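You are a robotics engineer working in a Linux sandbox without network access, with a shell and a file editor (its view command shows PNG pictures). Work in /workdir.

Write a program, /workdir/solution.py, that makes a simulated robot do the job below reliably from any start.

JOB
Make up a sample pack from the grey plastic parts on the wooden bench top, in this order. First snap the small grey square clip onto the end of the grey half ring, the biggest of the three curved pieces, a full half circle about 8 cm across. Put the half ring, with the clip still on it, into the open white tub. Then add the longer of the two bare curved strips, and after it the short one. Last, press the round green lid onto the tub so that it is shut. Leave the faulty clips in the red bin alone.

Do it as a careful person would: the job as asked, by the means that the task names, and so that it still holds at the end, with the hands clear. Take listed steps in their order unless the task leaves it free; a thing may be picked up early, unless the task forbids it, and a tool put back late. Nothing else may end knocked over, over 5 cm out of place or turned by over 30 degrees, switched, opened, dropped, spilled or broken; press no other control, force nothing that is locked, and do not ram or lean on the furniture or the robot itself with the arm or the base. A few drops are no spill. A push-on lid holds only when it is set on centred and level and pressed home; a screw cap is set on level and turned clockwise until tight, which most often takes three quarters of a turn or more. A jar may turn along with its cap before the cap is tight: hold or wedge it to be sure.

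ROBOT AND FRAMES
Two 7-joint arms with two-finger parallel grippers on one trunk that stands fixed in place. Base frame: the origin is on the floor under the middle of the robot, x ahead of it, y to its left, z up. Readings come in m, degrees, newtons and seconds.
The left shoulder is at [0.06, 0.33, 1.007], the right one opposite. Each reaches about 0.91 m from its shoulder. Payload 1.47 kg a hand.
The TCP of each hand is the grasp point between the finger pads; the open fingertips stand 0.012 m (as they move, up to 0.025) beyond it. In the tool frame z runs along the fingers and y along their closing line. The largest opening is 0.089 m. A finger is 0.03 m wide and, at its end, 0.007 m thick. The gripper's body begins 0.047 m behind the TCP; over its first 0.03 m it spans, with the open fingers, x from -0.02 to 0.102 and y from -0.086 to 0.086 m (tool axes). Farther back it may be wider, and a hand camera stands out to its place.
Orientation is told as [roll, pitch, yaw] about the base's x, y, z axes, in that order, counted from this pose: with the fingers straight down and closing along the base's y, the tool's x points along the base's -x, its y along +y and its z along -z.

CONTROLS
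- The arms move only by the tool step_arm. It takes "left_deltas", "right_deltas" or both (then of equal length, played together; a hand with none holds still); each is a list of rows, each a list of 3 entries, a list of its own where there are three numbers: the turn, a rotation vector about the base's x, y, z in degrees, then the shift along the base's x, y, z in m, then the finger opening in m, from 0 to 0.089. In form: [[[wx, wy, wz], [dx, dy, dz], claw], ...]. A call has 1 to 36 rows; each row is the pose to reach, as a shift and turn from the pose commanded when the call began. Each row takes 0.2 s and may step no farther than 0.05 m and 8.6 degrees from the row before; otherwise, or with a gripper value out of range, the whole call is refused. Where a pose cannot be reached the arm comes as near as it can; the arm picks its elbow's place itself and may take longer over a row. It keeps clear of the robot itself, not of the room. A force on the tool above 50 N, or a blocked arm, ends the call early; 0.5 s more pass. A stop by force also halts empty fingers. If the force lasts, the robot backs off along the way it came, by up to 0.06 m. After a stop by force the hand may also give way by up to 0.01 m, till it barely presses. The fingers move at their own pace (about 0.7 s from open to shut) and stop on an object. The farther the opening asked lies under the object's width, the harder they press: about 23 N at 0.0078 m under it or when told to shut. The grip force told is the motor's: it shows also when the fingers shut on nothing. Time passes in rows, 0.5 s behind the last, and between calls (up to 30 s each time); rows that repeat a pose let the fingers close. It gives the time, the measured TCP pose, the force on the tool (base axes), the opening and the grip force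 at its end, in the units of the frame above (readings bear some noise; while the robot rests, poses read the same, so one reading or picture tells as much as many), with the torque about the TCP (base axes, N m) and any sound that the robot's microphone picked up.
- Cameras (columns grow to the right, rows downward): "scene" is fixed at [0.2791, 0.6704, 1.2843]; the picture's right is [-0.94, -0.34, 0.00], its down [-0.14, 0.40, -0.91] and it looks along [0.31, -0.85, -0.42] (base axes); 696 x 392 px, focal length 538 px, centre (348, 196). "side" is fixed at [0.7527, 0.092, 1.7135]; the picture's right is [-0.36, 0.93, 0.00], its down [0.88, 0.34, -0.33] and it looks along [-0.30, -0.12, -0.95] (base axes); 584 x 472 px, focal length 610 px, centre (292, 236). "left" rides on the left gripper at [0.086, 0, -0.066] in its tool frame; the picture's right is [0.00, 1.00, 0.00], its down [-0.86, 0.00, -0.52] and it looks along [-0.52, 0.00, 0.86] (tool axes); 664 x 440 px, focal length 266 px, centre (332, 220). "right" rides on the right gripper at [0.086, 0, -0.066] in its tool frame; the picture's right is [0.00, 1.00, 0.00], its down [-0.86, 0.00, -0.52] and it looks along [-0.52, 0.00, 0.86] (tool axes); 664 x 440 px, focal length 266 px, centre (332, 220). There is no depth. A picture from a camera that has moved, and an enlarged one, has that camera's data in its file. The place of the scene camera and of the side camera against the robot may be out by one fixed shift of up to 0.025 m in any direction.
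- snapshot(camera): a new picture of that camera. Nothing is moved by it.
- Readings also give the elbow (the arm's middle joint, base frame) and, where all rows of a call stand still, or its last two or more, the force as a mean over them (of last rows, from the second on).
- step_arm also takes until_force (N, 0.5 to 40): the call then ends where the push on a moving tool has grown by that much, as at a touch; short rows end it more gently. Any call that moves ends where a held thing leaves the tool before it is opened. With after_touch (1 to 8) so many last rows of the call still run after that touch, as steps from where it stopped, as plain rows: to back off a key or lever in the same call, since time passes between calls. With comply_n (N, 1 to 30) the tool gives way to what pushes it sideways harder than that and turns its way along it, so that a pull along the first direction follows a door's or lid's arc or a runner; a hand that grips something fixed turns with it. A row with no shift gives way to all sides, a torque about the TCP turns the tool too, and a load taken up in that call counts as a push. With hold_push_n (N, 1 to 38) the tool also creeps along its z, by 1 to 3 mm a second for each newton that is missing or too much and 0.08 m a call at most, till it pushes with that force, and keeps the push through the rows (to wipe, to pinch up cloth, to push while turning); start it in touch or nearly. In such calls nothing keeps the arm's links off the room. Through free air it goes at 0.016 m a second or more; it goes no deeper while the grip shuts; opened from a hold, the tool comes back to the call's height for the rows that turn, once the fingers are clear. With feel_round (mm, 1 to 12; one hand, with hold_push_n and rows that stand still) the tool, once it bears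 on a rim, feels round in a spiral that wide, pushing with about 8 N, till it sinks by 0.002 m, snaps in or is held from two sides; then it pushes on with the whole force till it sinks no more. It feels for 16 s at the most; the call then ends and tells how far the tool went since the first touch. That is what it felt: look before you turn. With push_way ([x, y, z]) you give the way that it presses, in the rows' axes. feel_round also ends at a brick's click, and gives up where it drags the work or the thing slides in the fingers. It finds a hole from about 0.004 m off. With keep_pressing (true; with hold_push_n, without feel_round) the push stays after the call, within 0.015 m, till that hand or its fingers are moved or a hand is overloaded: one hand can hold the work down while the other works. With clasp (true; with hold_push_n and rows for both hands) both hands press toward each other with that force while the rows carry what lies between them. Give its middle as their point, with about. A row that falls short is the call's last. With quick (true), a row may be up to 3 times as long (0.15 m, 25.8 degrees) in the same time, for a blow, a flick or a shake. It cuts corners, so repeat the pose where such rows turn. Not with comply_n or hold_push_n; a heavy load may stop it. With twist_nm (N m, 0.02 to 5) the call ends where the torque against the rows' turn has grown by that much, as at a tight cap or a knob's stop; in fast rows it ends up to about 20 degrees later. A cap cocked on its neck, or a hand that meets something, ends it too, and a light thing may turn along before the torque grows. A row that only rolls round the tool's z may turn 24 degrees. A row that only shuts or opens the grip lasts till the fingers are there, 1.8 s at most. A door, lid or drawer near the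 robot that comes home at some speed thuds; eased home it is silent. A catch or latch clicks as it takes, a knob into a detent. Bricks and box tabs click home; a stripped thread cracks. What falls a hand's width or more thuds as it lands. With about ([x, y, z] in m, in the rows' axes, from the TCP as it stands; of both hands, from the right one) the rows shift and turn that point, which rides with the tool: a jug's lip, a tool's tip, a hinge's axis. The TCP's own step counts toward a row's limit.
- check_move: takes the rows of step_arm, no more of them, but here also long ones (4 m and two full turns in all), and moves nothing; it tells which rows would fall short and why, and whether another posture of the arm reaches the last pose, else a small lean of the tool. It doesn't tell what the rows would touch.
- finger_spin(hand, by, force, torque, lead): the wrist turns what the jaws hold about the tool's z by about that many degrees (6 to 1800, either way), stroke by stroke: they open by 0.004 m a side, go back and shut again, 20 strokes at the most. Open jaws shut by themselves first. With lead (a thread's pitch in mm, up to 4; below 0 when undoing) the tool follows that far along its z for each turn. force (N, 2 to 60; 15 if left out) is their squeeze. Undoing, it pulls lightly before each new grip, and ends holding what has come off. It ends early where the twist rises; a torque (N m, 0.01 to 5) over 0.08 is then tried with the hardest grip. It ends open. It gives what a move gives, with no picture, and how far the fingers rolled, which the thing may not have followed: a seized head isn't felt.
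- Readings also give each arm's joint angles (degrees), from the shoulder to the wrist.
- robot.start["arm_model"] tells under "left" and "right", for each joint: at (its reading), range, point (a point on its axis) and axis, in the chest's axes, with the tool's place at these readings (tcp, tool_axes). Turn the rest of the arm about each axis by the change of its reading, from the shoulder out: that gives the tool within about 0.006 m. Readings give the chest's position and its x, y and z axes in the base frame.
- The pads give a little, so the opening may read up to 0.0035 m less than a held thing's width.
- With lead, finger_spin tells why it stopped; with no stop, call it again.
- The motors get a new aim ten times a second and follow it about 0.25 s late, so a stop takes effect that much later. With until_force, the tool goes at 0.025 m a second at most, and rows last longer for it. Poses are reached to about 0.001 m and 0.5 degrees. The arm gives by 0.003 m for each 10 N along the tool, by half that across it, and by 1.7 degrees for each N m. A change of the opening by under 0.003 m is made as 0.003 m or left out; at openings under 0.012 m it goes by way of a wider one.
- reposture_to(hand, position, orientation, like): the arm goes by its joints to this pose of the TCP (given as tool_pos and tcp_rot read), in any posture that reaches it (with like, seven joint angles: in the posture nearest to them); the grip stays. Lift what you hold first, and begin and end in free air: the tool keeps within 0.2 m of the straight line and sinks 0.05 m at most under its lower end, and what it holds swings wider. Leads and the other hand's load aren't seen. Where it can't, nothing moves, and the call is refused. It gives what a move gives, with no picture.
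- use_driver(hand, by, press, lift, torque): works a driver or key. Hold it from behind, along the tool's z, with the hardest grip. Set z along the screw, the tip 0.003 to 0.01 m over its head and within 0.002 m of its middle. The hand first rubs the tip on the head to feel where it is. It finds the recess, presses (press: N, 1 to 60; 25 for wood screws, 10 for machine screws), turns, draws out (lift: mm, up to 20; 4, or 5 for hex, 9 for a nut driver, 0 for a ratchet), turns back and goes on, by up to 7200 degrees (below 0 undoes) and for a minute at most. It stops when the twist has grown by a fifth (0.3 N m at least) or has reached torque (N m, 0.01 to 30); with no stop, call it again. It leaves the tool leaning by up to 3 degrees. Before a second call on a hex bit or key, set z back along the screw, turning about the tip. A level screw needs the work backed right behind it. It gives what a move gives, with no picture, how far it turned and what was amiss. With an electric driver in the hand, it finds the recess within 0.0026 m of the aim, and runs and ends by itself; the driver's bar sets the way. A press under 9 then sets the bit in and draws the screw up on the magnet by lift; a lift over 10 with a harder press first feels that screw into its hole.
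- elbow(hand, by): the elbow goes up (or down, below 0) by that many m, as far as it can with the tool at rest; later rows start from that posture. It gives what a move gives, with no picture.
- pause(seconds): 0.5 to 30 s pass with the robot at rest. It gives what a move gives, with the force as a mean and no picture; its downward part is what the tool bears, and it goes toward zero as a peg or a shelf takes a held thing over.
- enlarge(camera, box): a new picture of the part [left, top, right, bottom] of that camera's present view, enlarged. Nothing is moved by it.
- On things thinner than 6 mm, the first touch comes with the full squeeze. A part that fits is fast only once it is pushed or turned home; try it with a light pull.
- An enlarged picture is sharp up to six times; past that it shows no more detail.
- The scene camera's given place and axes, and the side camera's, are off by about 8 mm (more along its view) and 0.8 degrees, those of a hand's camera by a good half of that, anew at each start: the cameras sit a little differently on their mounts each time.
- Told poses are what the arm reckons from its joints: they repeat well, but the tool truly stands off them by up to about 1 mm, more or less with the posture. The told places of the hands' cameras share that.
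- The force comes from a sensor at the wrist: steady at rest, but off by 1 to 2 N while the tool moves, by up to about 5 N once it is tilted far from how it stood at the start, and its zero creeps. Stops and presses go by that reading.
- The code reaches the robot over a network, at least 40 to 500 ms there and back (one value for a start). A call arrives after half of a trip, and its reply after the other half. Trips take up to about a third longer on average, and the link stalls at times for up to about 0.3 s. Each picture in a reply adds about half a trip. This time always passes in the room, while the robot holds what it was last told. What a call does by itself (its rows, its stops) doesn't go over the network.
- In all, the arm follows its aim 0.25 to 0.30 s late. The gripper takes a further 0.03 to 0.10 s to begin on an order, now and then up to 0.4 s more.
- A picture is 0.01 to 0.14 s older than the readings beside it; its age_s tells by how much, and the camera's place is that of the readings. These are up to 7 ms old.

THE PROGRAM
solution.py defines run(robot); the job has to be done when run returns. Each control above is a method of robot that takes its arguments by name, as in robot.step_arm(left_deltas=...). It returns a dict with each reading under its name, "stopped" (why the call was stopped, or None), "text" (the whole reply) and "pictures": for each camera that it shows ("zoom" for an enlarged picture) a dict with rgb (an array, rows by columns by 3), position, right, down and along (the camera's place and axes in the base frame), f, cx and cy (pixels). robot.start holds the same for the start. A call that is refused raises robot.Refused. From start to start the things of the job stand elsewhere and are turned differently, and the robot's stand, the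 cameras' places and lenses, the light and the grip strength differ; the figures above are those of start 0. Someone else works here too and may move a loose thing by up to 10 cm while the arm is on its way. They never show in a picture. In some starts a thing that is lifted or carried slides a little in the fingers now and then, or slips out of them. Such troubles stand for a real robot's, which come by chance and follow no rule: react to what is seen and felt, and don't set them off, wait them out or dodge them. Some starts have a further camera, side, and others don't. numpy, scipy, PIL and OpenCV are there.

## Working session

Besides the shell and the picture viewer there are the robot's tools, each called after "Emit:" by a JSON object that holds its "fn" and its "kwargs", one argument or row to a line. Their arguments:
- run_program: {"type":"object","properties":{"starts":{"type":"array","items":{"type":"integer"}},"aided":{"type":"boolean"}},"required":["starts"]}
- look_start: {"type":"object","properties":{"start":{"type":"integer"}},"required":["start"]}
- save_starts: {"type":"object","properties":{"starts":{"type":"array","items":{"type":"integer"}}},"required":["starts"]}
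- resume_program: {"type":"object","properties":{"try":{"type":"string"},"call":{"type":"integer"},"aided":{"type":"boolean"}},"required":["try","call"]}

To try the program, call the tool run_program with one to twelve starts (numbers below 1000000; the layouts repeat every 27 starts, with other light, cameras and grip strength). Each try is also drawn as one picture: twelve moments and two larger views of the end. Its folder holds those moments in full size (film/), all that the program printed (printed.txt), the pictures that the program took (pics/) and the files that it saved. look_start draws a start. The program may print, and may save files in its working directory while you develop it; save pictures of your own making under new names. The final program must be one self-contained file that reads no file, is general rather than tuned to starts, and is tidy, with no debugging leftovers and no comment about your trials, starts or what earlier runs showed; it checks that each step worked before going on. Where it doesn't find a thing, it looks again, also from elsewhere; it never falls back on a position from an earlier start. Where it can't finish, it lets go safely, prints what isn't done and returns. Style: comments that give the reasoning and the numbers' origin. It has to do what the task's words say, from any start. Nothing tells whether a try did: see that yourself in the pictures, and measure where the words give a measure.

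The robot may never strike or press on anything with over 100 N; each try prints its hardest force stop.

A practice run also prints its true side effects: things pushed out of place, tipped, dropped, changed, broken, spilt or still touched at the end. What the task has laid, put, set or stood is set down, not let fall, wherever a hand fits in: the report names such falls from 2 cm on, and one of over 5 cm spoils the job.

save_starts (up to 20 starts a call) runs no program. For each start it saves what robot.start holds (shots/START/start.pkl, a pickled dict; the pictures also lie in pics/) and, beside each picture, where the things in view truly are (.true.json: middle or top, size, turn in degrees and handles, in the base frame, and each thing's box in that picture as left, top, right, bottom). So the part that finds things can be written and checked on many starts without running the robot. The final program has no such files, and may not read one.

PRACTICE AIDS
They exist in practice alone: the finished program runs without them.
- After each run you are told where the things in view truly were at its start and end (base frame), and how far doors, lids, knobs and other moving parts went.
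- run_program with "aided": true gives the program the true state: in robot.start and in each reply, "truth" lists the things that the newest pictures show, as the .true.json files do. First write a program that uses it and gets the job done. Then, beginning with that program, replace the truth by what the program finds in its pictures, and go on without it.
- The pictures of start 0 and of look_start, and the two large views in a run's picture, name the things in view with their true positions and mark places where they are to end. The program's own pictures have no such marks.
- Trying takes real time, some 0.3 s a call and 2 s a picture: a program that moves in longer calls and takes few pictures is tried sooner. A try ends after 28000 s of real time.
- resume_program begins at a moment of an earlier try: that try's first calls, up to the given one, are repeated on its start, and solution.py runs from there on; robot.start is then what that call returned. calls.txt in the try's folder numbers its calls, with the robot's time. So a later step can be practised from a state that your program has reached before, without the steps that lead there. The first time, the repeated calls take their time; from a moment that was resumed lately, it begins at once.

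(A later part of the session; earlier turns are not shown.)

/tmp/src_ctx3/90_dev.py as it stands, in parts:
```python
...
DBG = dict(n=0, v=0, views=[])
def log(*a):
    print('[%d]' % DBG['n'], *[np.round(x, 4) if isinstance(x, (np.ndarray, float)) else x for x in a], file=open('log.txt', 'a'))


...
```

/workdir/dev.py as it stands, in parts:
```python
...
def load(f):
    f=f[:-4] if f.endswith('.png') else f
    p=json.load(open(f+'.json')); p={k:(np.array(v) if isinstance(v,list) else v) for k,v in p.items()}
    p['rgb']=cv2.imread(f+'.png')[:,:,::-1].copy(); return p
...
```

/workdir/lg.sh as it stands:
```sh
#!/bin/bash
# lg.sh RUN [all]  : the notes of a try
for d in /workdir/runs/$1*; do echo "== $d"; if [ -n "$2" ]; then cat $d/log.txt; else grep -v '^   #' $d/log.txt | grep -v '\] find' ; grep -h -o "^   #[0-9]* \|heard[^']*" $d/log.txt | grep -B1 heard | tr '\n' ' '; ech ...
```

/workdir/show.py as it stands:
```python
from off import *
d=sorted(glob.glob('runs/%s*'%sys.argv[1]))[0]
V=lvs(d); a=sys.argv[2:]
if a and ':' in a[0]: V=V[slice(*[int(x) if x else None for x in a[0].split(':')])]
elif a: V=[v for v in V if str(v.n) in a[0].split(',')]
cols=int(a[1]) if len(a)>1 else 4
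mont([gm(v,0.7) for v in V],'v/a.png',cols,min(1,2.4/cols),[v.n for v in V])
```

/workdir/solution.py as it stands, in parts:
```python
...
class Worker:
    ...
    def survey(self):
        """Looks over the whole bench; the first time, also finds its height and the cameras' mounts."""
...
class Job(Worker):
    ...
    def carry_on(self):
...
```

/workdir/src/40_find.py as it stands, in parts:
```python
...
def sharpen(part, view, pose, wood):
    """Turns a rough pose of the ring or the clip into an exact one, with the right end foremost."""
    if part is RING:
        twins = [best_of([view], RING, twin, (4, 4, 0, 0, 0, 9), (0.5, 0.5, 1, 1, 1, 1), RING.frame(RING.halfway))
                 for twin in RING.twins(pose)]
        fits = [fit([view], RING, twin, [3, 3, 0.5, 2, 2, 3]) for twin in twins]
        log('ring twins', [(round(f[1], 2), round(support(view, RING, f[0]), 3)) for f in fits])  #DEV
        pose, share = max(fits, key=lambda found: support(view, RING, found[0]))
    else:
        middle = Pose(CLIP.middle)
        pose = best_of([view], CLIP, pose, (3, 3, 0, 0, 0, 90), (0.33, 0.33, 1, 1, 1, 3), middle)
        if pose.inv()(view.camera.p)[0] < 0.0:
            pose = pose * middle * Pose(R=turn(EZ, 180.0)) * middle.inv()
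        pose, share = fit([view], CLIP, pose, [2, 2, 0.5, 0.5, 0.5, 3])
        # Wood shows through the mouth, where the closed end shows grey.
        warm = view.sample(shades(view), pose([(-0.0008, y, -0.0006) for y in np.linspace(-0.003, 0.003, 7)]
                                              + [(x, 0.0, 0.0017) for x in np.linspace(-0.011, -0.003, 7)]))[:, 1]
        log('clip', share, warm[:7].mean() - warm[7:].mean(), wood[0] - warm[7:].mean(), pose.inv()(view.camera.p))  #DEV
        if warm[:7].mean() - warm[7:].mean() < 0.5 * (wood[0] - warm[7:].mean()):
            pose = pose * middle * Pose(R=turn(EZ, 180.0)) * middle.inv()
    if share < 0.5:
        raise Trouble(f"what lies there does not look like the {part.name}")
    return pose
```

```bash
            views += [self.rig.look(h) for h in HANDS]
        return views

    def feel_bench(self, views, z):
        """The bench's height by touch, one hand after the other on the barest wood under each."""
        grid, heights = Grid((0.50, -0.26), (0.68, 0.26), 0.003), []
        points = grid.points(z)
        bare = np.minimum(*[v.sample(woodness(v, self.wood[v.hand]) + 1.0 - past_fingers(v), points)
                            for v in views])
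        room = cv2.distanceTransform(np.pad(np.uint8(bare > 0.5), 1), cv2.DIST_L2, 5)[1:-1, 1:-1]
        self.rig.claw = dict.fromkeys(HANDS, 0.0)
        for hand in HANDS:
            start = self.rig.pose(hand)
            spot = points.reshape(-1, 3)[np.argmax(room * (points[..., 1] * SIDE[hand] > 0.0))]
            touch = pinch(spot, 45.0 * SIDE[hand])
            self.rig.go(hand, touch.shifted(EZ * 0.11))
            # The pictures give the height to about 25 mm; the last part goes slowly.
            if (self.rig.go(hand, touch.shifted(EZ * 0.035), until_force=4.0)
                    and not self.rig.go(hand, touch.shifted(-EZ * 0.035), step=0.002, until_force=3.0)):
                self.rig.rest()
                heights.append(self.rig.pose(hand).p[2] - TIP)
            self.rig.go(hand, touch.shifted(EZ * 0.14))
            self.rig.go(hand, start)
        log('touch', z, heights)  #DEV
        if not heights:
            raise Trouble("the bench top cannot be felt")
        return float(np.mean(heights) if np.ptp(heights) < 0.003 else min(heights))

    def survey(self):
        """Looks over the whole bench; the first time, also finds its height and the cameras' mounts."""
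        rig, first = self.rig, self.z is None
        rig.claw = dict.fromkeys(HANDS, WIDE)
        for hand in HANDS:
            if not first:
                self.park(hand)
        for hand in HANDS:
            ready = Pose([0.45, 0.17 * SIDE[hand], rig.arm[hand].shoulder[2] + 0.12], downward(20.0 * SIDE[hand]))
            rig.travel(hand, ready)
            if abs(rig.joints(hand)[2]) > 25.0:
                rig.unwind(hand, ready)
        high = [rig.look(h) for h in HANDS]
        if first:
            self.wood = {v.hand: wood_colour([v]) for v in high}
            self.z = self.feel_bench(high, rough_height(high, self.wood))
        views = self.sweep(SWEEP)
        if first:
            self.wood = {h: wood_colour([v for v in views if v.hand == h]) for h in HANDS}
            rig.mount = calibrate(views, self.wood, self.z)
            for view in high:
                view.remount(rig.mount[view.hand])
        self.bench = Bench(self.z, self.wood, views + high, self.loose)
        if len(self.bench.place) < len(self.loose):
            self.bench = Bench(self.z, self.wood, views + high + self.sweep(FARTHER), self.loose)

    def vantage(self, hand, point):
        """An easy pose, turned little from the present one, that has a point in view before the fingers."""
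        arm, options = self.rig.arm[hand], []
        sight = Pose(self.rig.mount[hand].p, turn(EY, -20.0))
        for yaw, lean in itertools.product(range(0, 360, 15), (0.0, 10.0, 20.0, 30.0, 45.0)):
            R = turn(np.cross(point - arm.shoulder, EZ), lean) @ downward(yaw)
            pose, ray = Pose(point - R @ sight.p, R), R @ sight.R[:, 2]
            pose = pose.shifted(ray * (self.above(hand, pose).p[2] - pose.p[2]) / ray[2])
            cost = np.linalg.norm(rotvec(R @ self.rig.pose(hand).R.T)) * 1e-5 + (1.0 + ray[2]) * 0.15
            options.append((min(arm.ease(pose), 0.004) * 10.0 - cost, pose))
        return best(options)[1]

    def examine(self, hand, thing, stand=None):
        """Looks at a thing from above and notes where it is now; it may have been moved."""
        for _ in range(3):
            was = self.bench.middle(thing)
            self.park(OTHER[hand])
            self.fly(hand, self.above(hand, stand) if stand else self.vantage(hand, was + EZ * thing.HIGH / 2.0))
            view = self.rig.look(hand)
            found = self.bench.find([thing], [view], (was - 0.17, was + 0.17))
            if not found and not stand:
                raise Trouble(f"the {thing.name} is no longer where it was")
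            self.bench.place.update(found)
            if found and np.linalg.norm(self.bench.middle(thing) - was) < 0.02:
                if thing in (RING, CLIP):
                    zoomed = self.rig.zoom(hand, was, 6.0 if thing is CLIP else 2.5)
                    self.bench.place[thing] = sharpen(thing, zoomed, found[thing], self.wood[hand])
                return view
            stand = None
        raise Trouble(f"the {thing.name} does not stay in one place")

    def check_hold(self, hand):
        """Empty fingers read 0; the thinnest thing held, a strip's bulge, keeps them 3 mm apart."""
        if self.rig.opening(hand) < 0.001:
            raise Trouble(f"the {self.held.pop(hand)[0].name} is not in the fingers")

    # ------------------------------------------------------------ taking and setting down

    def rate(self, hand, pose, opening, room):
        """The least margin, in reach, wrist roll or room round the hand; below 0 the pose is out."""
        return min(self.ease(hand, pose), room(pose(hand_points(opening))).min() - 0.004, 0.02)

    def take(self, hand, thing, grip):
        """Goes down on a thing from above and shuts the fingers on it."""
        rig = self.rig
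        rig.claw[hand] = OPEN[thing]
        self.fly(hand, grip.shifted(EZ * 0.010))
        rig.go(hand, grip.shifted(-EZ * (0.0 if thing is TUB else 0.003)), step=0.002, until_force=3.0)
        if rig.pose(hand).p[2] > grip.p[2] + 0.003:
            raise Trouble(f"the fingers did not get down beside the {thing.name}")
        rig.grip(hand, 0.0)
        self.held[hand] = (thing, grip.inv() * self.bench.place.pop(thing))
        self.check_hold(hand)

    def set_down(self, hand, goal):
        """Lowers what a hand holds from above a pose till it stands, lets go and rises."""
        rig = self.rig
        thing, grip = self.held[hand]
        if rig.go(hand, goal.shifted(EZ * 0.008), until_force=3.0):
            rig.go(hand, goal.shifted(-EZ * 0.008), step=0.002, until_force=2.5)
        rig.grip(hand, OPEN[thing])
        self.bench.place[thing] = Pose(np.append(rig.pose(hand).p[:2], goal.p[2]), goal.R) * grip
        del self.held[hand]
        self.rise(hand)

    def lay_aside(self, hand, hands=HANDS, carried=None):
        """A move that brings a part to open wood where one of hands can grip it properly; its margin."""
        part, pose, grip = carried
        room, middle = self.bench.room(part), pose(part.middle)
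        spots = self.bench.spots(0.02 + np.linalg.norm(part.posts - part.middle, axis=1).max(), part)
        spots = spots[np.argsort(np.linalg.norm(spots - self.rig.arm[hands[0]].shoulder, axis=1).clip(0.62)
                                 + 0.3 * np.linalg.norm(spots - middle, axis=1) - room(spots).clip(0, 0.07))]
        moves = [Pose((spot - middle) * (1, 1, 0)) * about(middle, yaw)
                 for spot in spots[:24:2] for yaw in (0, 45, -45, 90, -90, 135, -135, 180)]
        return best((min(self.rate(hand, move * grip, OPEN[part], room) + 0.01,
                         max(self.rate(h, g, OPEN[part], room) for h in hands
                             for g in proper_grips(part, move * pose, self.z))) - 1e-5 * k, move)
                    for k, move in enumerate(moves))

    def bring_near(self, part, hands):
        """Moves a part that cannot be gripped properly where it lies to where one of hands can."""
        room, pose = self.bench.room(part), self.bench.place[part]
        margin, carrier, grip = best((self.rate(h, g, OPEN[part], room) - 0.03 * (1.0 + g.R[2, 2]), h, g)
                                     for h in self.free() for g in rough_grips(part, pose, self.z))
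        gain, move = self.lay_aside(carrier, hands, (part, pose, grip))
        log('bring_near', part.name, carrier, margin, gain)  #DEV
        if min(margin, gain) < -0.008:
            raise Trouble(f"the {part.name} lies where the fingers cannot get at it")
        self.park(OTHER[carrier])
        self.take(carrier, part, grip)
        self.rise(carrier)
        self.rig.travel(carrier, self.above(carrier, move * grip))
        self.check_hold(carrier)
        self.set_down(carrier, move * grip)

    def best_grip(self, part, hands):
        self.bench.middle(part)
        room = self.bench.room(part)
        return best((self.rate(h, g, OPEN[part], room) + 1e-3 * self.rig.arm[h].ease(g), h, g)
                    for h in hands for g in proper_grips(part, self.bench.place[part], self.z))

    def line_up(self, part, hands):
        """Ends above a proper grip on a part, as it has just been seen; gives the hand and the grip."""
        for _ in range(7):
            margin, hand, grip = self.best_grip(part, hands)
            self.rig.claw[hand] = WIDE if part is RING else OPEN[part]
            if margin < 0.0:
                self.examine(self.nearer(part), part)
                if self.best_grip(part, hands)[0] < 0.0:
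                    self.bring_near(part, hands)
                continue
            self.examine(hand, part, grip)
            margin, taker, fresh = self.best_grip(part, hands)
            if margin < 0.0 or taker != hand or not fresh.near(grip, 0.025, 50.0):
                continue
            if part is not CLIP:
                return hand, fresh
            # Only from low down does the camera see into the mouth.
            self.fly(hand, fresh.shifted(EZ * 0.012))
            view = self.rig.zoom(hand, self.bench.middle(CLIP))
            self.bench.place[CLIP] = sharpen(CLIP, view, self.bench.place[CLIP], self.wood[hand])
            grip = self.best_grip(part, [hand])[2]
            if grip.near(fresh, 0.005, 10.0):
                return hand, grip
        raise Trouble(f"no grip on the {part.name} was found")

    def fetch(self, part, hands):
        """Picks a part up with one of these hands, and tells with which."""
        hand, grip = self.line_up(part, hands)
        self.take(hand, part, grip)
        self.rise(hand)
        self.check_hold(hand)
        return hand

    def let_go(self):
        """Sets down whatever is still held and lifts both hands clear."""
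        for hand in HANDS:
            if hand in self.held and self.rig.opening(hand) < 0.001:
                del self.held[hand]
        for hand, (thing, grip) in list(self.held.items()):
            tool = self.rig.pose(hand)
            if thing is TUB:
                self.set_down(hand, tool.shifted(EZ * (self.z - (tool * grip).p[2])))
                continue
            self.park(OTHER[hand])
            self.rise(hand)
            # Level again as it lay, and about as turned as it is now.
            lying = turn(EZ, heading((tool * grip).R[:, 0])) @ turn(EX, 90.0 - 90.0 * np.sign((tool * grip).R[2, 2]))
            pose = Pose(np.append(tool.p[:2], self.z + thing.HIGH / 2.0), lying)
            goal = self.lay_aside(hand, [hand], (thing, pose, pose * grip.inv()))[1] * pose * grip.inv()
            self.rig.travel(hand, self.above(hand, goal))
            self.set_down(hand, goal)
        self.rise(*HANDS)

    # ------------------------------------------------------------ sliding the tub or the lid

    def push_plan(self, thing, start, end, room):
        """The best way to slide a thing along a straight line: its margin, the hand, its first pose."""
        path, way = np.linspace(start, end, 12), heading(end - start)
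        clear = min(room(path).min() - thing.top, self.bench.at(self.bench.inland, path).min() - thing.foot)
        # Leaning fingers pass under the lid's rim and push the tub low down, where it cannot tip.
        poses = [cradle(thing, start, way, lean) for lean in ((20.0, 30.0, 40.0) if thing is TUB else (0.0,))]
        return best((min(clear, *[self.rate(hand, pose.shifted(d), CRADLE, room) + 0.004
                                  for d in (-0.025 * level(way), (end - start) / 2.0, end - start)]), hand, pose)
                    for pose in poses for hand in HANDS)

    def slide(self, thing, end):
        """Slides a thing to within 15 mm of a spot, by way of another if no straight push will do."""
        rig = self.rig
        for _ in range(6):
            start, room, goal = self.bench.middle(thing), self.bench.room(thing), end
            if np.linalg.norm((end - start)[:2]) < 0.015:
                return
            margin, hand, pose = self.push_plan(thing, start, end, room)
            if margin < 0.0:
                vias = self.bench.spots(thing.top + 0.01, thing)[::3]
                legs = np.linalg.norm(vias - start, axis=1), np.linalg.norm(vias - end, axis=1)
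                vias = vias[np.argsort(sum(legs) + (np.minimum(*legs) < 0.03))[:40]]
                goal = best([(margin, end)] + [(min(self.push_plan(thing, start, via, room)[0],
                                                    self.push_plan(thing, via, end, room)[0], 0.005), via)
                                               for via in vias])[1]
                margin, hand, pose = self.push_plan(thing, start, goal, room)
            log('slide', thing.name, hand, margin, start, goal)  #DEV
            if margin < -0.01:
                raise Trouble(f"there is no way to slide the {thing.name}")
            back = 0.025 * unit((start - goal) * (1, 1, 0))
            rig.claw[hand] = CRADLE
            self.examine(hand, thing, pose.shifted(back))
            if np.linalg.norm(self.bench.middle(thing) - start) > 0.008:
                continue
            self.fly(hand, pose.shifted(back))
            rig.go(hand, pose.shifted((goal - start) * (1, 1, 0)), step=0.005, until_force=8.0)
            self.bench.place[thing] = Pose(start + (rig.pose(hand).p - pose.p) * (1, 1, 0))
            rig.shift(hand, back, step=0.01)
            self.examine(hand, thing, rig.pose(hand))
        raise Trouble(f"the {thing.name} did not get to its place")
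E
cat > src/80_job.py <<'E'


# ---------------------------------------------------------------- the job

class Job(Worker):
    def __init__(self, robot):
        super().__init__(robot)
        self.home = None    # where the tub stood, once it has had to be moved

    # ------------------------------------------------------------ the tub

    def tub_margins(self, spots):
        """How well the tub would stand at each spot: in reach of both hands, and in nobody's way."""
        bench = self.bench
        margins = [bench.room(TUB)(spots) - TUB.top - 0.012, bench.at(bench.inland, spots) - TUB.foot - 0.02]
        margins += [[self.rig.arm[h].spare(pinch(spot + EZ * 0.1, 0.0)) + 0.01 for spot in spots] for h in HANDS]
        for part in (RING, CLIP, LONG, SHORT):
            if part in bench.place:
                poses = RING.twins(bench.place[part]) if part is RING else [bench.place[part]]
                points = np.concatenate([proper_grips(part, pose, self.z)[0](hand_points(OPEN[part]))
                                         for pose in poses])
                points = points[points[:, 2] < self.z + TUB.HIGH + 0.005, :2]
                margins.append(np.linalg.norm(spots[:, None, :2] - points, axis=-1).min(1) - TUB.top - 0.01)
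        return np.min(margins, 0)

    def tub_spot(self):
        """A spot for the tub near its own place, where the lid can be put on and it can be slid back."""
        foot, room = self.bench.middle(TUB), self.bench.room(*self.bench.place)
        home = foot if self.home is None else self.home
        spots = self.bench.spots(TUB.top, TUB)
        margins = np.minimum(self.tub_margins(spots), 0.012) - 0.03 * np.linalg.norm(spots - home, axis=1)
        options = []
        for k in np.argsort(-margins)[:25]:
            lid = self.clasp_plan(spots[k])[0] if LID in self.bench.place else 0.0
            back = self.push_plan(TUB, spots[k], home, room)[0] if np.linalg.norm(spots[k] - home) > 0.02 else 0.01
            options.append((margins[k] + 0.3 * np.clip(lid - 0.01, -0.03, 0.0)
                            + 0.3 * np.clip(back - 0.01, -0.03, 0.0), spots[k], lid, back))
        log('spot', *best(options))  #DEV
        return best(options)[1]

    def way_round(self, start, end):
        """A point to go by, and how high to lift, to carry the tub low past what stands between."""
        high = cv2.dilate(self.bench.heights(TUB), np.ones((5, 5), np.uint8))
        vias = np.concatenate([[(start + end) / 2.0], self.bench.spots(TUB.top, TUB)])
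        lifts, lengths = np.zeros((2, len(vias)))
        for a, b in ((start, vias), (vias, end)):
            length = np.linalg.norm(b - a, axis=1)
            ahead = (b - a) / np.maximum(length, 1e-6)[:, None]
            for share, angle in itertools.product(np.linspace(0.0, 1.0, 30), range(-80, 81, 20)):
                front = a + share * (b - a) + TUB.top * ahead @ turn(EZ, angle)
                lifts = np.maximum(lifts, self.bench.at(high, front))
            lengths += length
        k = np.argmin(lengths + 5.0 * lifts)
        return vias[k], lifts[k] + 0.015

    def tub_stands_well(self):
        return self.tub_margins(self.bench.middle(TUB)[None])[0] > -0.006

    def move_tub(self):
        """Carries the open tub, by a pinch on its wall, to where both hands can work at it."""
        rig = self.rig
        self.examine(self.nearer(TUB), TUB)
        foot, spot = self.bench.middle(TUB), self.tub_spot()
        if np.linalg.norm(spot - foot) < 0.015:
            return
        room = self.bench.room(TUB)
        grips = [(h, wall_grip(foot, heading(foot - rig.arm[h].shoulder) + swivel, side))
                 for h in self.free() for swivel in (0, -15, 15, -30, 30) for side in (-1, 1)]
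        margin, hand, grip = best((min(self.rate(h, pose, OPEN[TUB], room) for pose in (g, g.shifted(spot - foot)))
                                   - 1e-4 * n, h, g) for n, (h, g) in enumerate(grips))
        if margin < -0.008:
            raise Trouble("the tub is out of reach")
        via, lift = self.way_round(foot, spot)
        log('carry', hand, margin, via, lift)  #DEV
        self.park(OTHER[hand])
        self.take(hand, TUB, grip)
        if self.home is None:
            self.home = foot
        for point in (foot, via, spot):
            if not rig.go(hand, grip.shifted(point - foot + EZ * lift), step=0.02):
                raise Trouble("the tub met something on its way")
            self.check_hold(hand)
        self.set_down(hand, grip.shifted(spot - foot))

    # ------------------------------------------------------------ snapping the clip on

    def measure_in_hand(self, hand):
        """Finds how the ring or the clip sits in the fingers, where it may have slid."""
        part, grip = self.held[hand]
        self.check_hold(hand)
        tool = self.rig.pose(hand)
        if part is RING:
            view, until = self.rig.zoom(hand, (tool * grip)([0.005, 0.0, 0.0]), 4.0), 0.004
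            # It can slide along its curve, up or down, and turn about the closing line.
            pose = best_of([view], RING, view.tool * grip, (0, 0, 7, 0, 12, 10), (1, 1, 0.5, 1, 3, 0.7),
                           Pose(RING.centre, RING_GRIP.R), until)
            pose, share = fit([view], RING, pose, [1, 1, 1, 1, 3, 2], until)
        else:
            view = self.rig.zoom(hand, (tool * grip)(CLIP.middle), 5.0)
            # Along the line of sight only its size tells, so coarse steps will do that way.
            eye = (view.tool * grip).inv()(view.camera.p) - CLIP.middle
            pivot = Pose(CLIP.middle, turn(EY, np.degrees(np.arctan2(eye[0], eye[2]))))
            pose = best_of([view], CLIP, view.tool * grip, (7, 0.6, 6, 0, 12, 0), (0.25, 0.3, 2, 1, 4, 1), pivot)
            pose, share = fit([view], CLIP, pose, [3, 1, 3, 0.7, 5, 0.7])
        log('in hand', part.name, share, ps(grip.inv() * view.tool.inv() * pose))  #DEV
        if share < 0.6:
            raise Trouble(f"the {part.name} does not sit well in the fingers")
        self.held[hand] = (part, view.tool.inv() * pose)
        return pose

    def junction(self, ring_hand):
        """Where to hold the ring so that the hands meet in a V, with bare wood behind the tail."""
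        hands = (ring_hand, OTHER[ring_hand])
        mounts = (self.held[hands[0]][1].inv(), MATE * self.held[hands[1]][1].inv())
        room, options = self.bench.room(), []
        for x, y, swivel in itertools.product(np.arange(0.52, 0.72, 0.03), np.arange(-0.12, 0.13, 0.03),
                                              range(-40, 41, 10)):
            across = level(90.0 * SIDE[ring_hand] + swivel)
            inward, up = unit(across - EZ), unit(across + EZ) * -np.sign(mounts[0].R[2, 2])
            ring = Pose([x, y, self.z + 0.085], np.column_stack([np.cross(inward, up), inward, up]))
            # Well in from the edge, so that a part that slips lands on the bench.
            margins = [room(ring(RING.posts)).min() - 0.02, 0.15 * self.bench.at(self.bench.inland, ring.p[None])[0]]
            for hand, mount in zip(hands, mounts):
                tool = ring * mount
                ray = ring.p - (tool * self.rig.mount[hand]).p
                behind = ring.p + np.linspace(0.0, -0.085 / ray[2], 8)[:, None] * ray
                margins += [self.rig.arm[hand].ease(tool), room(tool(hand_points(RELEASE)[::3])).min() - 0.02,
                            max(min(room(behind).min(), self.bench.at(self.bench.inland, behind[-1:])[0]), 0.002)]
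            options.append((min(*margins, 0.018) - 2e-5 * abs(swivel) - 0.01 * abs(y), ring))
        margin, ring = best(options)
        log('junction', margin, ps(ring))  #DEV
        if margin < -0.01:
            raise Trouble("the hands have no room to meet")
        return ring

    def sight_tail(self, ring_hand):
        """The clip's pose at the tail's tip, as the clip's own camera sees the tail from two places.

        Measured so, the two arms' errors against each other drop out.
        """
        hand, views = OTHER[ring_hand], []
        ring = self.measure_in_hand(ring_hand)
        self.fly(hand, ring * MATE * Pose([-0.06, 0.0, 0.0]) * self.held[hand][1].inv())
        self.measure_in_hand(hand)
        for gap in (0.06, 0.008):
            self.rig.go(hand, ring * MATE * Pose([-gap, 0.0, 0.0]) * self.held[hand][1].inv(), step=0.02)
            views.append(self.rig.zoom(hand, ring([0.008, 0.0, 0.0])))
        seen = best_of(views, RING, ring, (4, 4, 4, 0, 0, 0), (0.33,) * 6, until=-0.002)
        seen, share = fit(views, RING, seen, [3, 3, 3, 0.5, 3, 0.5], -0.002)
        log('tail', share, ps(ring.inv() * seen))  #DEV
        if share < 0.6:
            raise Trouble("the half ring's end is not to be seen")
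        return seen * MATE

    def push_on(self, ring_hand, aim):
        """Slides the clip over the tail and presses it home; true if it snapped and holds."""
        rig, hand = self.rig, OTHER[ring_hand]
        mount, way, up = self.held[hand][1].inv(), aim.R[:, 0], aim.R[:, 2]
        rig.settle(hand, aim * Pose([-0.003, 0.0, 0.0]) * mount)
        rig.rest()
        rig.heard_snap()
        idle, ring_at = rig.force(hand), rig.pose(ring_hand).p

        def depth():
            log('  at', ((aim.inv() * rig.pose(hand) * mount.inv()).p * 1e3 - aim.R.T @ (rig.pose(ring_hand).p - ring_at) * 1e3).round(1), ((rig.force(hand) - idle) @ aim.R).round(1))  #DEV
            return ((rig.pose(hand) * mount.inv()).p - aim.p - rig.pose(ring_hand).p + ring_at) @ way

        def relax():
            for _ in range(3):
                load = rig.force(hand) - idle
                if np.linalg.norm(load) < 1.2:
                    break
                rig.shift(hand, load * 0.0007, step=0.002, hold=3)  # the two arms give 0.8 mm a newton

        def holds():
            """The weakest fit takes 5 N to pull off, so 2 N try it without harm."""
            home = depth()
            for _ in range(8):
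                rig.shift(hand, -0.0012 * way, hold=3)
                if depth() < home - 0.004:
                    break
                if (rig.force(hand) - idle) @ way > 2.0:
                    return True
            return False

        rig.go(hand, aim * Pose([0.003, 0.0, 0.0]) * mount, step=0.001, until_force=3.0)
        if depth() < 0.0015:
            return False
        # The clip's floor begins 3.5 mm in, with an edge that stops the tail unless it runs along
        # the slotted plate.
        rig.shift(hand, -0.003 * up, step=0.001)
        rig.shift(hand, 0.008 * way, step=0.001, until_force=6.0)
        if depth() < 0.006:
            return False
        rig.shift(hand, 0.002 * up, step=0.001)
        snapped = False
        for push in (8, 11, 14, 17, 20, 24, 28, 33, 38):
            rig.call("step_arm", **{hand + "_deltas": [[[0, 0, 0], [0, 0, 0], 0.0]] * 8},
                     hold_push_n=push, push_way=way.tolist())
            snapped = rig.heard_snap()
            if snapped or depth() > 0.017:  # deeper than the clip is long: something slides
                break
        relax()
        snapped = snapped and holds()
        relax()
        return snapped

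    def snap_clip(self):
        rig = self.rig
        ring_hand = "left" if self.bench.middle(RING)[1] > self.bench.middle(CLIP)[1] else "right"
        hand = OTHER[ring_hand]
        if min(np.linalg.norm(self.bench.middle(TUB) - self.bench.middle(part)) for part in (RING, CLIP)) < 0.15:
            if not self.tub_stands_well():
                self.move_tub()
        # While both hands are still free, either can bring the ring to where its own hand reaches.
        if self.best_grip(RING, [ring_hand])[0] < 0.0:
            self.line_up(RING, [ring_hand])
        self.fetch(CLIP, [hand])
        self.fetch(RING, [ring_hand])
        self.check_hold(hand)
        self.fly(ring_hand, self.junction(ring_hand) * self.held[ring_hand][1].inv())
        # Depth along the camera's line of sight is known least well, so further tries vary that.
        for offset in (0.0003, -0.0006, 0.0011):
            aim = self.sight_tail(ring_hand) * Pose([0.0, 0.0, offset])
            if self.push_on(ring_hand, aim):
                self.loose.remove(CLIP)
                del self.held[hand]
                rig.grip(hand, OPEN[CLIP])
                rig.shift(hand, 0.05 * aim.R[:, 2], step=0.01)
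                self.measure_in_hand(ring_hand)
                return
            rig.shift(hand, -0.025 * aim.R[:, 0], step=0.005)
            rig.shift(hand, -0.05 * aim.R[:, 0])
        raise Trouble("the clip did not snap on")

    # ------------------------------------------------------------ packing

    def over_tub(self, hand, deep):
        """The easiest of the poses round the tub's axis that are like deep."""
        foot, now, room = self.bench.middle(TUB), self.rig.pose(hand), self.bench.room(TUB)
        poses = [Pose(foot, turn(EZ, yaw)) * deep for yaw in range(0, 360, 10)]
        return best((self.rate(hand, pose, RELEASE, room) - 2e-5 * np.linalg.norm(rotvec(pose.R @ now.R.T)), pose)
                    for pose in poses)

    def pack(self, part):
        rig = self.rig
        if not self.tub_stands_well():
            self.move_tub()
        hand = next((h for h in self.held if self.held[h][0] is part), None) or self.fetch(part, HANDS)
        deep = deepest(self.held[hand][1](RING_AND_CLIP if part is RING else part.posts))
        for _ in range(4):
            margin, goal = self.over_tub(hand, deep)
            log('deep', ps(deep), margin)  #DEV
            if margin < -0.005:
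                self.move_tub()
                continue
            was = self.bench.middle(TUB)
            self.examine(hand, TUB, goal)
            goal = goal.shifted(self.bench.middle(TUB) - was)
            if np.linalg.norm(self.bench.middle(TUB) - was) < 0.02:
                break
        else:
            raise Trouble("the tub is out of reach")
        self.check_hold(hand)
        rig.travel(hand, self.above(hand, goal))
        # No deeper than planned: opening there, the fingers' links would wedge in the tub's mouth.
        rig.go(hand, goal, until_force=3.0)
        log('short by', rig.pose(hand).p - goal.p)  #DEV
        if rig.pose(hand).p[2] > goal.p[2] + 0.016:
            raise Trouble(f"the {part.name} did not go down into the tub")
        rig.grip(hand, RELEASE)
        del self.held[hand]
        self.rise(hand)
        self.loose.remove(part)
        rig.claw[hand] = WIDE
        self.examine(hand, TUB)
        rig.zoom(hand, self.bench.middle(TUB), 2.5)

    # ------------------------------------------------------------ the lid

    def clasp_plan(self, tub, lid=None):
        """The best two-handed hold to bring the lid onto a tub: its margin, and each hand's pose and side."""
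        lid = self.bench.middle(LID) if lid is None else lid
        room, options = self.bench.room(*self.bench.place), []
        for axis in range(70, 141, 10):
            sides = []
            for hand in HANDS:
                out = SIDE[hand] * level(axis)
                low = clasp(lid, out, 1.0).shifted(0.012 * out)(hand_points(0.0))
                low = low[low[:, 2] < self.z + TUB.HIGH + 0.005, :2]
                past_tub = np.linalg.norm(low - tub[:2], axis=1).min() - TUB.top - 0.004
                sides.append(best((min(past_tub, self.rate(hand, pose.shifted(0.012 * out), 0.0, room),
                                       self.ease(hand, pose.shifted(tub - lid + EZ * TUB.HIGH))), pose, out)
                                  for pose in (clasp(lid, out, flip) for flip in (1.0, -1.0))))
            options.append((min(side[0] for side in sides) - 1e-4 * abs(axis - 100),
                            {hand: side[1:] for hand, side in zip(HANDS, sides)}))
        return best(options)

    def look_together(self, *blockers):
        """Both hands' views, each with the other hand and these things marked as in the way."""
        views = [self.rig.look(hand) for hand in HANDS]
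        for view, other in zip(views, views[::-1]):
            view.blockers = hand_hulls(other.tool, other.opening, 0.008) + list(blockers)
        return views

    def locate(self, thing, views):
        """Looks for a thing round where it was; tells how far it has moved."""
        was = self.bench.middle(thing)
        found = self.bench.find([thing], views, (was - 0.15, was + 0.15))
        if not found:
            raise Trouble(f"the {thing.name} is no longer where it was")
        self.bench.place.update(found)
        return (self.bench.middle(thing) - was) * (1, 1, 0)

    def reach_round_lid(self):
        """Ends with the two hands down on the bench, 12 mm to either side of the lid."""
        rig = self.rig
        for _ in range(4):
            margin, plan = self.clasp_plan(self.bench.middle(TUB))
            log('clasp', margin, [(ps(p), o) for p, o in plan.values()])  #DEV
            if margin < -0.003:
                lid, tub = self.bench.middle(LID), self.bench.middle(TUB)
                spots = self.bench.spots(LID.top + 0.015, LID)[::2]
                spots = spots[np.argsort(np.linalg.norm(spots - lid, axis=1) + np.linalg.norm(spots - tub, axis=1))]
                self.slide(LID, best((min(self.clasp_plan(tub, spot)[0], 0.012), spot) for spot in spots[:30])[1])
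                continue
            rig.claw = dict.fromkeys(HANDS, 0.0)
            hover = {h: self.above(h, pose.shifted(0.012 * out)) for h, (pose, out) in plan.items()}
            # Each hand turns to its pose well outside, where its camera cannot swing into the other.
            for hand in sorted(HANDS, key=lambda h: -np.linalg.norm(rig.pose(h).p - hover[OTHER[h]].p))[::-1]:
                self.fly(hand, hover[hand].shifted(0.12 * SIDE[hand] * EY))
            rig.move(hover)
            moved = self.locate(LID, self.look_together())
            if np.linalg.norm(moved) < 0.01:
                goals = {h: pose.shifted(0.012 * out + moved) for h, (pose, out) in plan.items()}
                rig.move({h: goal.shifted(EZ * 0.005) for h, goal in goals.items()}, until_force=5.0)
                rig.move(goals, step=0.002, until_force=3.0)
                if not all(rig.pose(h).near(goals[h], 0.004, 3.0) for h in HANDS):
                    raise Trouble("the hands did not get down beside the lid")
                return {h: out for h, (pose, out) in plan.items()}
        raise Trouble("the two hands cannot get at the lid")

    def carry_lid(self, d, step=0.01, hold=0):
        """Both hands press on the lid with 6 N, ample for its few grams, and shift it by d."""
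        self.rig.move({h: self.rig.pose(h).shifted(d) for h in HANDS}, step=step, hold=hold, clasp=True, hold_push_n=6)

    def tips(self):
        return [self.rig.pose(h)(TIP * EZ) for h in HANDS]

    def lid_in_hands(self):
        """Where the clasped lid is, and the two views with it marked as in the way."""
        views, tips = self.look_together(), self.tips()
        pose = best_of(views, LID, Pose(np.mean(tips, 0) - 0.002 * EZ), (8, 8, 4, 0, 0, 0), (1,) * 6)
        pose, share = fit(views, LID, pose, [3, 3, 2, 2, 2, 0.01])
        log('lid in hands', share, np.linalg.norm(tips[0] - tips[1]), ps(pose.shifted(-np.mean(tips, 0))))  #DEV
        if share < 0.4 or np.linalg.norm(tips[0] - tips[1]) < 2.0 * LID.top:
            raise Trouble("the lid is not between the hands")
        rim = circle(LID.top + 0.003, 24)
        for view in views:
            view.blockers.append(pose(np.concatenate([rim, rim + EZ * LID.HIGH])))
        return pose, views

    def put_lid_on(self):
        rig = self.rig
        sides = self.reach_round_lid()
        lid = self.bench.middle(LID)
        try:
            self.carry_lid(np.zeros(3), hold=12)
            self.carry_lid(EZ * (TUB.HIGH + 0.015))
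            pose, views = self.lid_in_hands()
            for _ in range(4):
                self.carry_lid((self.bench.middle(TUB) - pose.p) * (1, 1, 0))
                pose, views = self.lid_in_hands()
                self.locate(TUB, views)
                log('lid off', (self.bench.middle(TUB) - pose.p) * 1e3)  #DEV
                if np.linalg.norm((self.bench.middle(TUB) - pose.p)[:2]) < 0.003:
                    break
            else:
                raise Trouble("the lid does not get over the tub")
            # Its skirt is 5 mm deep.
            self.carry_lid(self.bench.middle(TUB) + EZ * (TUB.HIGH - 0.004) - pose.p, step=0.002)
        except Trouble:
            self.carry_lid((lid - np.mean(self.tips(), 0)) * (1, 1, 0))
            self.carry_lid(EZ * (self.z + 0.003 - np.mean(self.tips(), 0)[2]))
            raise
        finally:
            rig.move({h: rig.pose(h).shifted(0.015 * sides[h]) for h in HANDS}, step=0.005)
            self.rise(*HANDS)
        del self.bench.place[LID]

    def press_lid(self):
        rig, foot = self.rig, self.bench.middle(TUB)
        views = self.look_together()
        pose, share = fit(views, LID, Pose(foot + EZ * (TUB.HIGH - 0.005)), [3, 3, 3, 3, 3, 0.01])
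        log('lid on', share, ps(pose.shifted(-foot)))  #DEV
        top = foot + EZ * (TUB.HIGH + 0.0035)
        _, hand, press = best((min(self.ease(h, p), 0.02) - 2e-5 * np.linalg.norm(rotvec(p.R @ rig.pose(h).R.T)), h, p)
                              for h in HANDS for p in (pinch(top, yaw) for yaw in range(0, 360, 15)))
        self.park(OTHER[hand])
        rig.claw[hand] = 0.0
        self.fly(hand, press.shifted(EZ * 0.012))
        rig.heard_snap()
        for push in (4.0, 20.0, 20.0):
            rig.go(hand, press.shifted(-EZ * 0.018), step=0.001, until_force=push)
            log('press', rig.pose(hand).p - press.p, rig.force(hand))  #DEV
            if rig.heard_snap():
                break
        else:
            raise Trouble("the lid did not snap shut")
        self.rise(hand)
        self.loose.remove(LID)

    def carry_on(self):
        if CLIP in self.loose:
            self.snap_clip()
        for part in (RING, LONG, SHORT):
            if part in self.loose:
                self.pack(part)
        if LID in self.loose:
            if not self.tub_stands_well():
                self.move_tub()
            self.put_lid_on()
            self.press_lid()
        if self.home is not None:
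            self.slide(TUB, self.home)
E
cat > e5.py <<'E'


def run(robot):
    job = Job(robot)
    try:
        job.survey(); job.carry_on()
    except Trouble as t: log('TROUBLE',t)
E
cat src/*.py e5.py > solution.py; python3 -c "import ast;ast.parse(open('solution.py').read())"; python3 -m pyflakes solution.py 2>&1 | head
```

```text
python3.13: No module named pyflakes
```

Emit:
{"fn": "run_program", "kwargs": {
  "starts": [1]
}}

```text
start 1: the program crashed; ended at 326 s after 191 calls; force stops 0; side effects: tub was pushed out of place; picture: runs/021_start1/film.png
truly, at the start (base frame, m): half ring middle [0.662, 0.145, 0.824], turned -103.0 degrees; packing tub middle [0.842, -0.281, 0.858], turned -58.0 degrees; long curved strip middle [0.647, 0.215, 0.824], turned -168.0 degrees; short curved strip middle [0.556, 0.021, 0.824], turned -154.0 degrees; tub lid middle [0.54, -0.22, 0.824], turned 180.0 degrees; rubber stamp middle [0.518, 0.34, 0.859], turned -85.0 degrees; gauge block middle [0.548, -0.37, 0.83], turned -90.0 degrees; grey clip middle [0.63, -0.047, 0.822], turned 180.0 degrees
truly, at the end (base frame, m): half ring middle [0.611, -0.071, 0.829], turned -20.0 degrees; packing tub middle [0.623, -0.07, 0.858], turned -60.0 degrees; long curved strip middle [0.621, -0.072, 0.828], turned -43.0 degrees; short curved strip middle [0.61, -0.058, 0.827], turned 41.0 degrees; tub lid middle [0.539, -0.216, 0.824], turned 177.0 degrees; gauge block middle [0.548, -0.37, 0.83], turned -90.0 degrees; grey clip middle [0.642, -0.093, 0.832], turned -27.0 degrees; red peak marker middle [0.601, -0.502, 0.839], slid to 0.0 (shut 0.0, open 0.025); pull tester fork middle [0.597, -0.52, 0.839], slid to -0.0 (shut 0.0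, open 0.025); blue sorting bin middle [0.848, -0.03, 0.857], turned -90.0 degrees; desk fan speed dial middle [0.832, -0.62, 0.867], turned to 0.0 degrees (shut 0.0, open 120.0); yellow sorting bin middle [0.848, 0.1, 0.857], turned -90.0 degrees
truly, parts that move: desk lamp switch slides from 0 (shut) to 2 (open) mm: -0 at the start, -0 to -0 on the way, -0 at the end; bottom left parts cabinet drawer slides from 0 (shut) to 125 (open) mm: 0 at the start, 0 to 0 on the way, 0 at the end; red peak marker slides from 0 (shut) to 25 (open) mm: 0 at the start, 0 to 0 on the way, 0 at the end; bottom third parts cabinet drawer slides from 0 (shut) to 125 (open) mm: 0 at the start, 0 to 0 on the way, 0 at the end; pull tester fork slides from 0 (shut) to 25 (open) mm: -0 at the start, -0 to -0 on the way, -0 at the end; bottom second parts cabinet drawer slides from 0 (shut) to 125 (open) mm: 0 at the start, 0 to 0 on the way, 0 at the end; bottom right parts cabinet drawer slides from 0 (shut) to 125 (open) mm: 0 at the start, 0 to 0 on the way, 0 at the end; third right parts cabinet drawer slides from 0 (shut) to 125 (open) mm: 0 at the start, 0 to 0 on the way, 0 at the end
Traceback (most recent call last):
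  File "solution.py", line 1808, in run
    job.survey(); job.carry_on()
                  ~~~~~~~~~~~~^^
  File "solution.py", line 1753, in carry_on
    self.put_lid_on()
    ~~~~~~~~~~~~~~~^^
  File "solution.py", line 1699, in put_lid_on
    self.carry_lid(np.zeros(3), hold=12)
    ~~~~~~~~~~~~~~^^^^^^^^^^^^^^^^^^^^^^
  File "solution.py", line 1676, in carry_lid
    self.rig.move({h: self.rig.pose(h).shifted(d) for h in HANDS}, step=step, hold=hold, clasp=True, hold_push_n=6)
    ~~~~~~~~~~~~~^^^^^^^^^^^^^^^^^^^^^^^^^^^^^^^^^^^^^^^^^^^^^^^^^^^^^^^^^^^^^^^^^^^^^^^^^^^^^^^^^^^^^^^^^^^^^^^^^^
  File "solution.py", line 237, in move
    if self.call("step_arm", **deltas, **options)["stopped"]:
       ~~~~~~~~~^^^^^^^^^^^^^^^^^^^^^^^^^^^^^^^^^
  File "solution.py", line 200, in call
    debug_call(self, control, arguments, reply)  #DEV
    ~~~~~~~~~~^^^^^^^^^^^^^^^^^^^^^^^^^^^^^^^^^
  File "solution.py", line 1774, in debug_call
    opts = {k: (np.round(v, 3).tolist() if not isinstance(v, str) else v) for k, v in arguments.items() if not k.endswith('deltas') and k not in ('like', 'hand', 'position', 'orientation')}
                ~~~~~~~~^^^^^^
numpy._core._exceptions._UFuncOutputCastingError: Cannot cast ufunc 'multiply' output from dtype('float64') to dtype('bool') with casting rule 'same_kind'
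```

```bash
cd /workdir; ./lg.sh $(ls runs | tail -1 | cut -c1-3) | cut -c1-250
```

```text
== /workdir/runs/021_start1
[18] touch 0.825 [np.float64(0.8199), np.float64(0.8202)]
[34] calib 1252 0.2255 [-2.9, -2.0, 4.5, 0.0, -0.0, -0.4, 1.3, -2.6, -0.2, -0.2, -0.1, 0.2]
[40] clip 1.0 0.09060292 0.4432 [-0.0101 -0.077   0.1833]
[44] clip 1.0 0.24991354 0.4608 [ 0.0721 -0.0008  0.1827]
[48] clip 0.8617 0.19292064 0.4518 [ 0.072  -0.0012  0.0996]
[54] clip 1.0 0.45301992 0.4366 [ 0.0722 -0.0005  0.1818]
[58] clip 0.9894 0.40752155 0.3896 [ 0.0707 -0.0019  0.0986]
[66] ring twins [(0.96, 0.917), (0.85, 0.854)]
[71] junction 0.0174 [580.0, 0.0, 905.0] [-43.9, 11.8, -28.4]
[75] in hand half ring 0.9318 [5.5, 0.7, -1.8] [-1.2, -2.1, 9.9]
[79] in hand clip 1.0 [-1.0, -0.3, -1.7] [-0.1, 0.7, 0.2]
[85] tail 0.6429 [1.4, 1.5, 2.6] [0.3, 1.7, 0.0]
[91]   at [ 3.2 -0.1 -0.4] [0.3 0.6 0.2]
[93]   at [ 9.2 -0.  -0.5] [-1.8  0.8  3.4]
[95]   at [11.4  0.2 -0.1] [-7.   0.7  0.5]
[99]   at [12.4 -0.4  0.3] [ 0.5 -1.3 -0.3]
[100]   at [12.3 -0.3  0.2] [ 1.8 -1.7 -0.7]
[101]   at [12.1 -0.5 -0.2] [ 2.8 -1.8 -0.6]
[107] in hand half ring 0.7955 [0.1, 0.1, -0.6] [0.1, -0.0, 0.2]
[113] spot 0.003 [ 0.623 -0.075  0.82 ] 0.017181398 0.01231629
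[113] carry right 0.0199 [ 0.7325 -0.1782  0.82  ] 0.015
[124] deep [0.7, 18.9, 45.6] [0.0, 179.4, 14.1] 0.0186
[132] short by [-0.0007  0.0003  0.    ]
[146] deep [-1.3, -8.3, 43.2] [0.0, 180.0, 0.0] 0.0191
[151] short by [-0.0001 -0.0005  0.0001]
[168] deep [-1.4, -3.3, 43.2] [0.0, 180.0, 0.0] 0.0199
[173] short by [0.0002 0.0003 0.001 ]
[179] clasp 0.017181398 [('[518.9, -159.0, 846.5] [165.6, 29.2, 3.1]', array([-0.34202014,  0.93969262,  0.        ])), ('[563.6, -281.6, 846.5] [-165.6, -29.2, 3.1]', array([ 0.34202014, -0.93969262, -0.        ]))]
   #96  heard: snap 
Traceback (most recent call last):
  File "solution.py", line 1808, in run
    job.survey(); job.carry_on()
                  ~~~~~~~~~~~~^^
  File "solution.py", line 1753, in carry_on
    self.put_lid_on()
    ~~~~~~~~~~~~~~~^^
  File "solution.py", line 1699, in put_lid_on
    self.carry_lid(np.zeros(3), hold=12)
    ~~~~~~~~~~~~~~^^^^^^^^^^^^^^^^^^^^^^
  File "solution.py", line 1676, in carry_lid
    self.rig.move({h: self.rig.pose(h).shifted(d) for h in HANDS}, step=step, hold=hold, clasp=True, hold_push_n=6)
    ~~~~~~~~~~~~~^^^^^^^^^^^^^^^^^^^^^^^^^^^^^^^^^^^^^^^^^^^^^^^^^^^^^^^^^^^^^^^^^^^^^^^^^^^^^^^^^^^^^^^^^^^^^^^^^^
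  File "solution.py", line 237, in move
    if self.call("step_arm", **deltas, **options)["stopped"]:
       ~~~~~~~~~^^^^^^^^^^^^^^^^^^^^^^^^^^^^^^^^^
  File "solution.py", line 200, in call
    debug_call(self, control, arguments, reply)  #DEV
    ~~~~~~~~~~^^^^^^^^^^^^^^^^^^^^^^^^^^^^^^^^^
  File "solution.py", line 1774, in debug_call
    opts = {k: (np.round(v, 3).tolist() if not isinstance(v, str) else v) for k, v in arguments.items() if not k.endswith('deltas') and k not in ('like', 'hand', 'position', 'orientation')}
                ~~~~~~~~^^^^^^
numpy._core._exceptions._UFuncOutputCastingError: Cannot cast ufunc 'multiply' output from dtype('float64') to dtype('bool') with casting rule 'same_kind'
```

```bash
cd /workdir && python3 - <<'E'
def sub(f,a,b):
    s=open(f).read(); assert s.count(a)==1,(f,a,s.count(a)); open(f,'w').write(s.replace(a,b))
sub('src/90_dev.py',"not isinstance(v, str)","not isinstance(v, (str, bool))")
open('src/90_dev.py','a').write('''

def _pack(reply):
    r = dict(reply)
    r['pictures'] = {k: dict(p, rgb=cv2.imencode('.png', np.asarray(p['rgb']))[1]) for k, p in reply.get('pictures', {}).items()}
    return r


def _unpack(r):
    r = dict(r)
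    r['pictures'] = {k: dict(p, rgb=cv2.imdecode(p['rgb'], 1)) for k, p in r['pictures'].items()}
    return r


class Tape:
    """records replies; replays those of an earlier try for the first n calls"""
    class Out(BaseException): pass

    def __init__(self, robot, folder=None, n=0):
        self.robot, self.old = robot, []
        self.Refused = robot.Refused if robot else type('Refused', (Exception,), {})
        if folder:
            with open(folder + '/tape.pkl', 'rb') as f:
                try:
                    while len(self.old) <= n: self.old.append(pickle.load(f))
                except EOFError: pass
        self.out = open('tape.pkl', 'wb')
        self.start = _unpack(self.old.pop(0)[1]) if folder else robot.start
        pickle.dump(('start', _pack(self.start)), self.out)

    def __getattr__(self, control):
        def call(**k):
            if self.old:
                c, r = self.old.pop(0)
                assert c == control, (c, control, DBG['n'])
                r = r if isinstance(r, str) else _unpack(r)
            elif self.robot is None: raise Tape.Out()
            else:
                try: r = getattr(self.robot, control)(**k)
                except self.Refused as e: r = str(e)
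            pickle.dump((control, r if isinstance(r, str) else _pack(r)), self.out); self.out.flush()
            if isinstance(r, str):
                DBG['n'] += 1; log('REFUSED', control, r); raise self.Refused(r)
            return r
        return call
''')
sub('src/40_find.py',"< 0.5 * (wood[0]","< 0.72 * (wood[0]")
E
cat > src/85_run.py <<'E'


def run(robot):
    job = Job(robot)
    try:
        job.survey(); job.carry_on()
    except Trouble as t: log('TROUBLE',t)
E
cat > mk.sh <<'E'
#!/bin/bash
# mk.sh [RUN CALL] : development build, optionally replaying an earlier try up to a call
cd /workdir; cat src/*.py > solution.py
A=""; [ -n "$1" ] && A=", '$(ls -d /workdir/runs/$1* | head -1)', $2"
printf "\n_run = run\ndef run(robot):\n    _run(Tape(robot$A))\n" >> solution.py
python3 -c "import ast;ast.parse(open('solution.py').read())"
E
chmod +x mk.sh; ./mk.sh; ls runs/021*/view* | xargs -n1 basename | tr '\n' ' '; python3 show.py 021 -12: 4
```

```text
view_005.pkl view_006.pkl view_021.pkl view_022.pkl view_025.pkl view_026.pkl view_029.pkl view_030.pkl view_033.pkl view_034.pkl view_039.pkl view_040.pkl view_043.pkl view_044.pkl view_048.pkl view_053.pkl view_054.pkl view_058.pkl view_065.pkl view_066.pkl view_075.pkl view_079.pkl view_082.pkl view_085.pkl view_107.pkl view_113.pkl view_130.pkl view_137.pkl view_138.pkl view_141.pkl view_149.pkl view_156.pkl view_157.pkl view_163.pkl view_171.pkl view_178.pkl view_179.pkl view_185.pkl view_186.pkl 
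```

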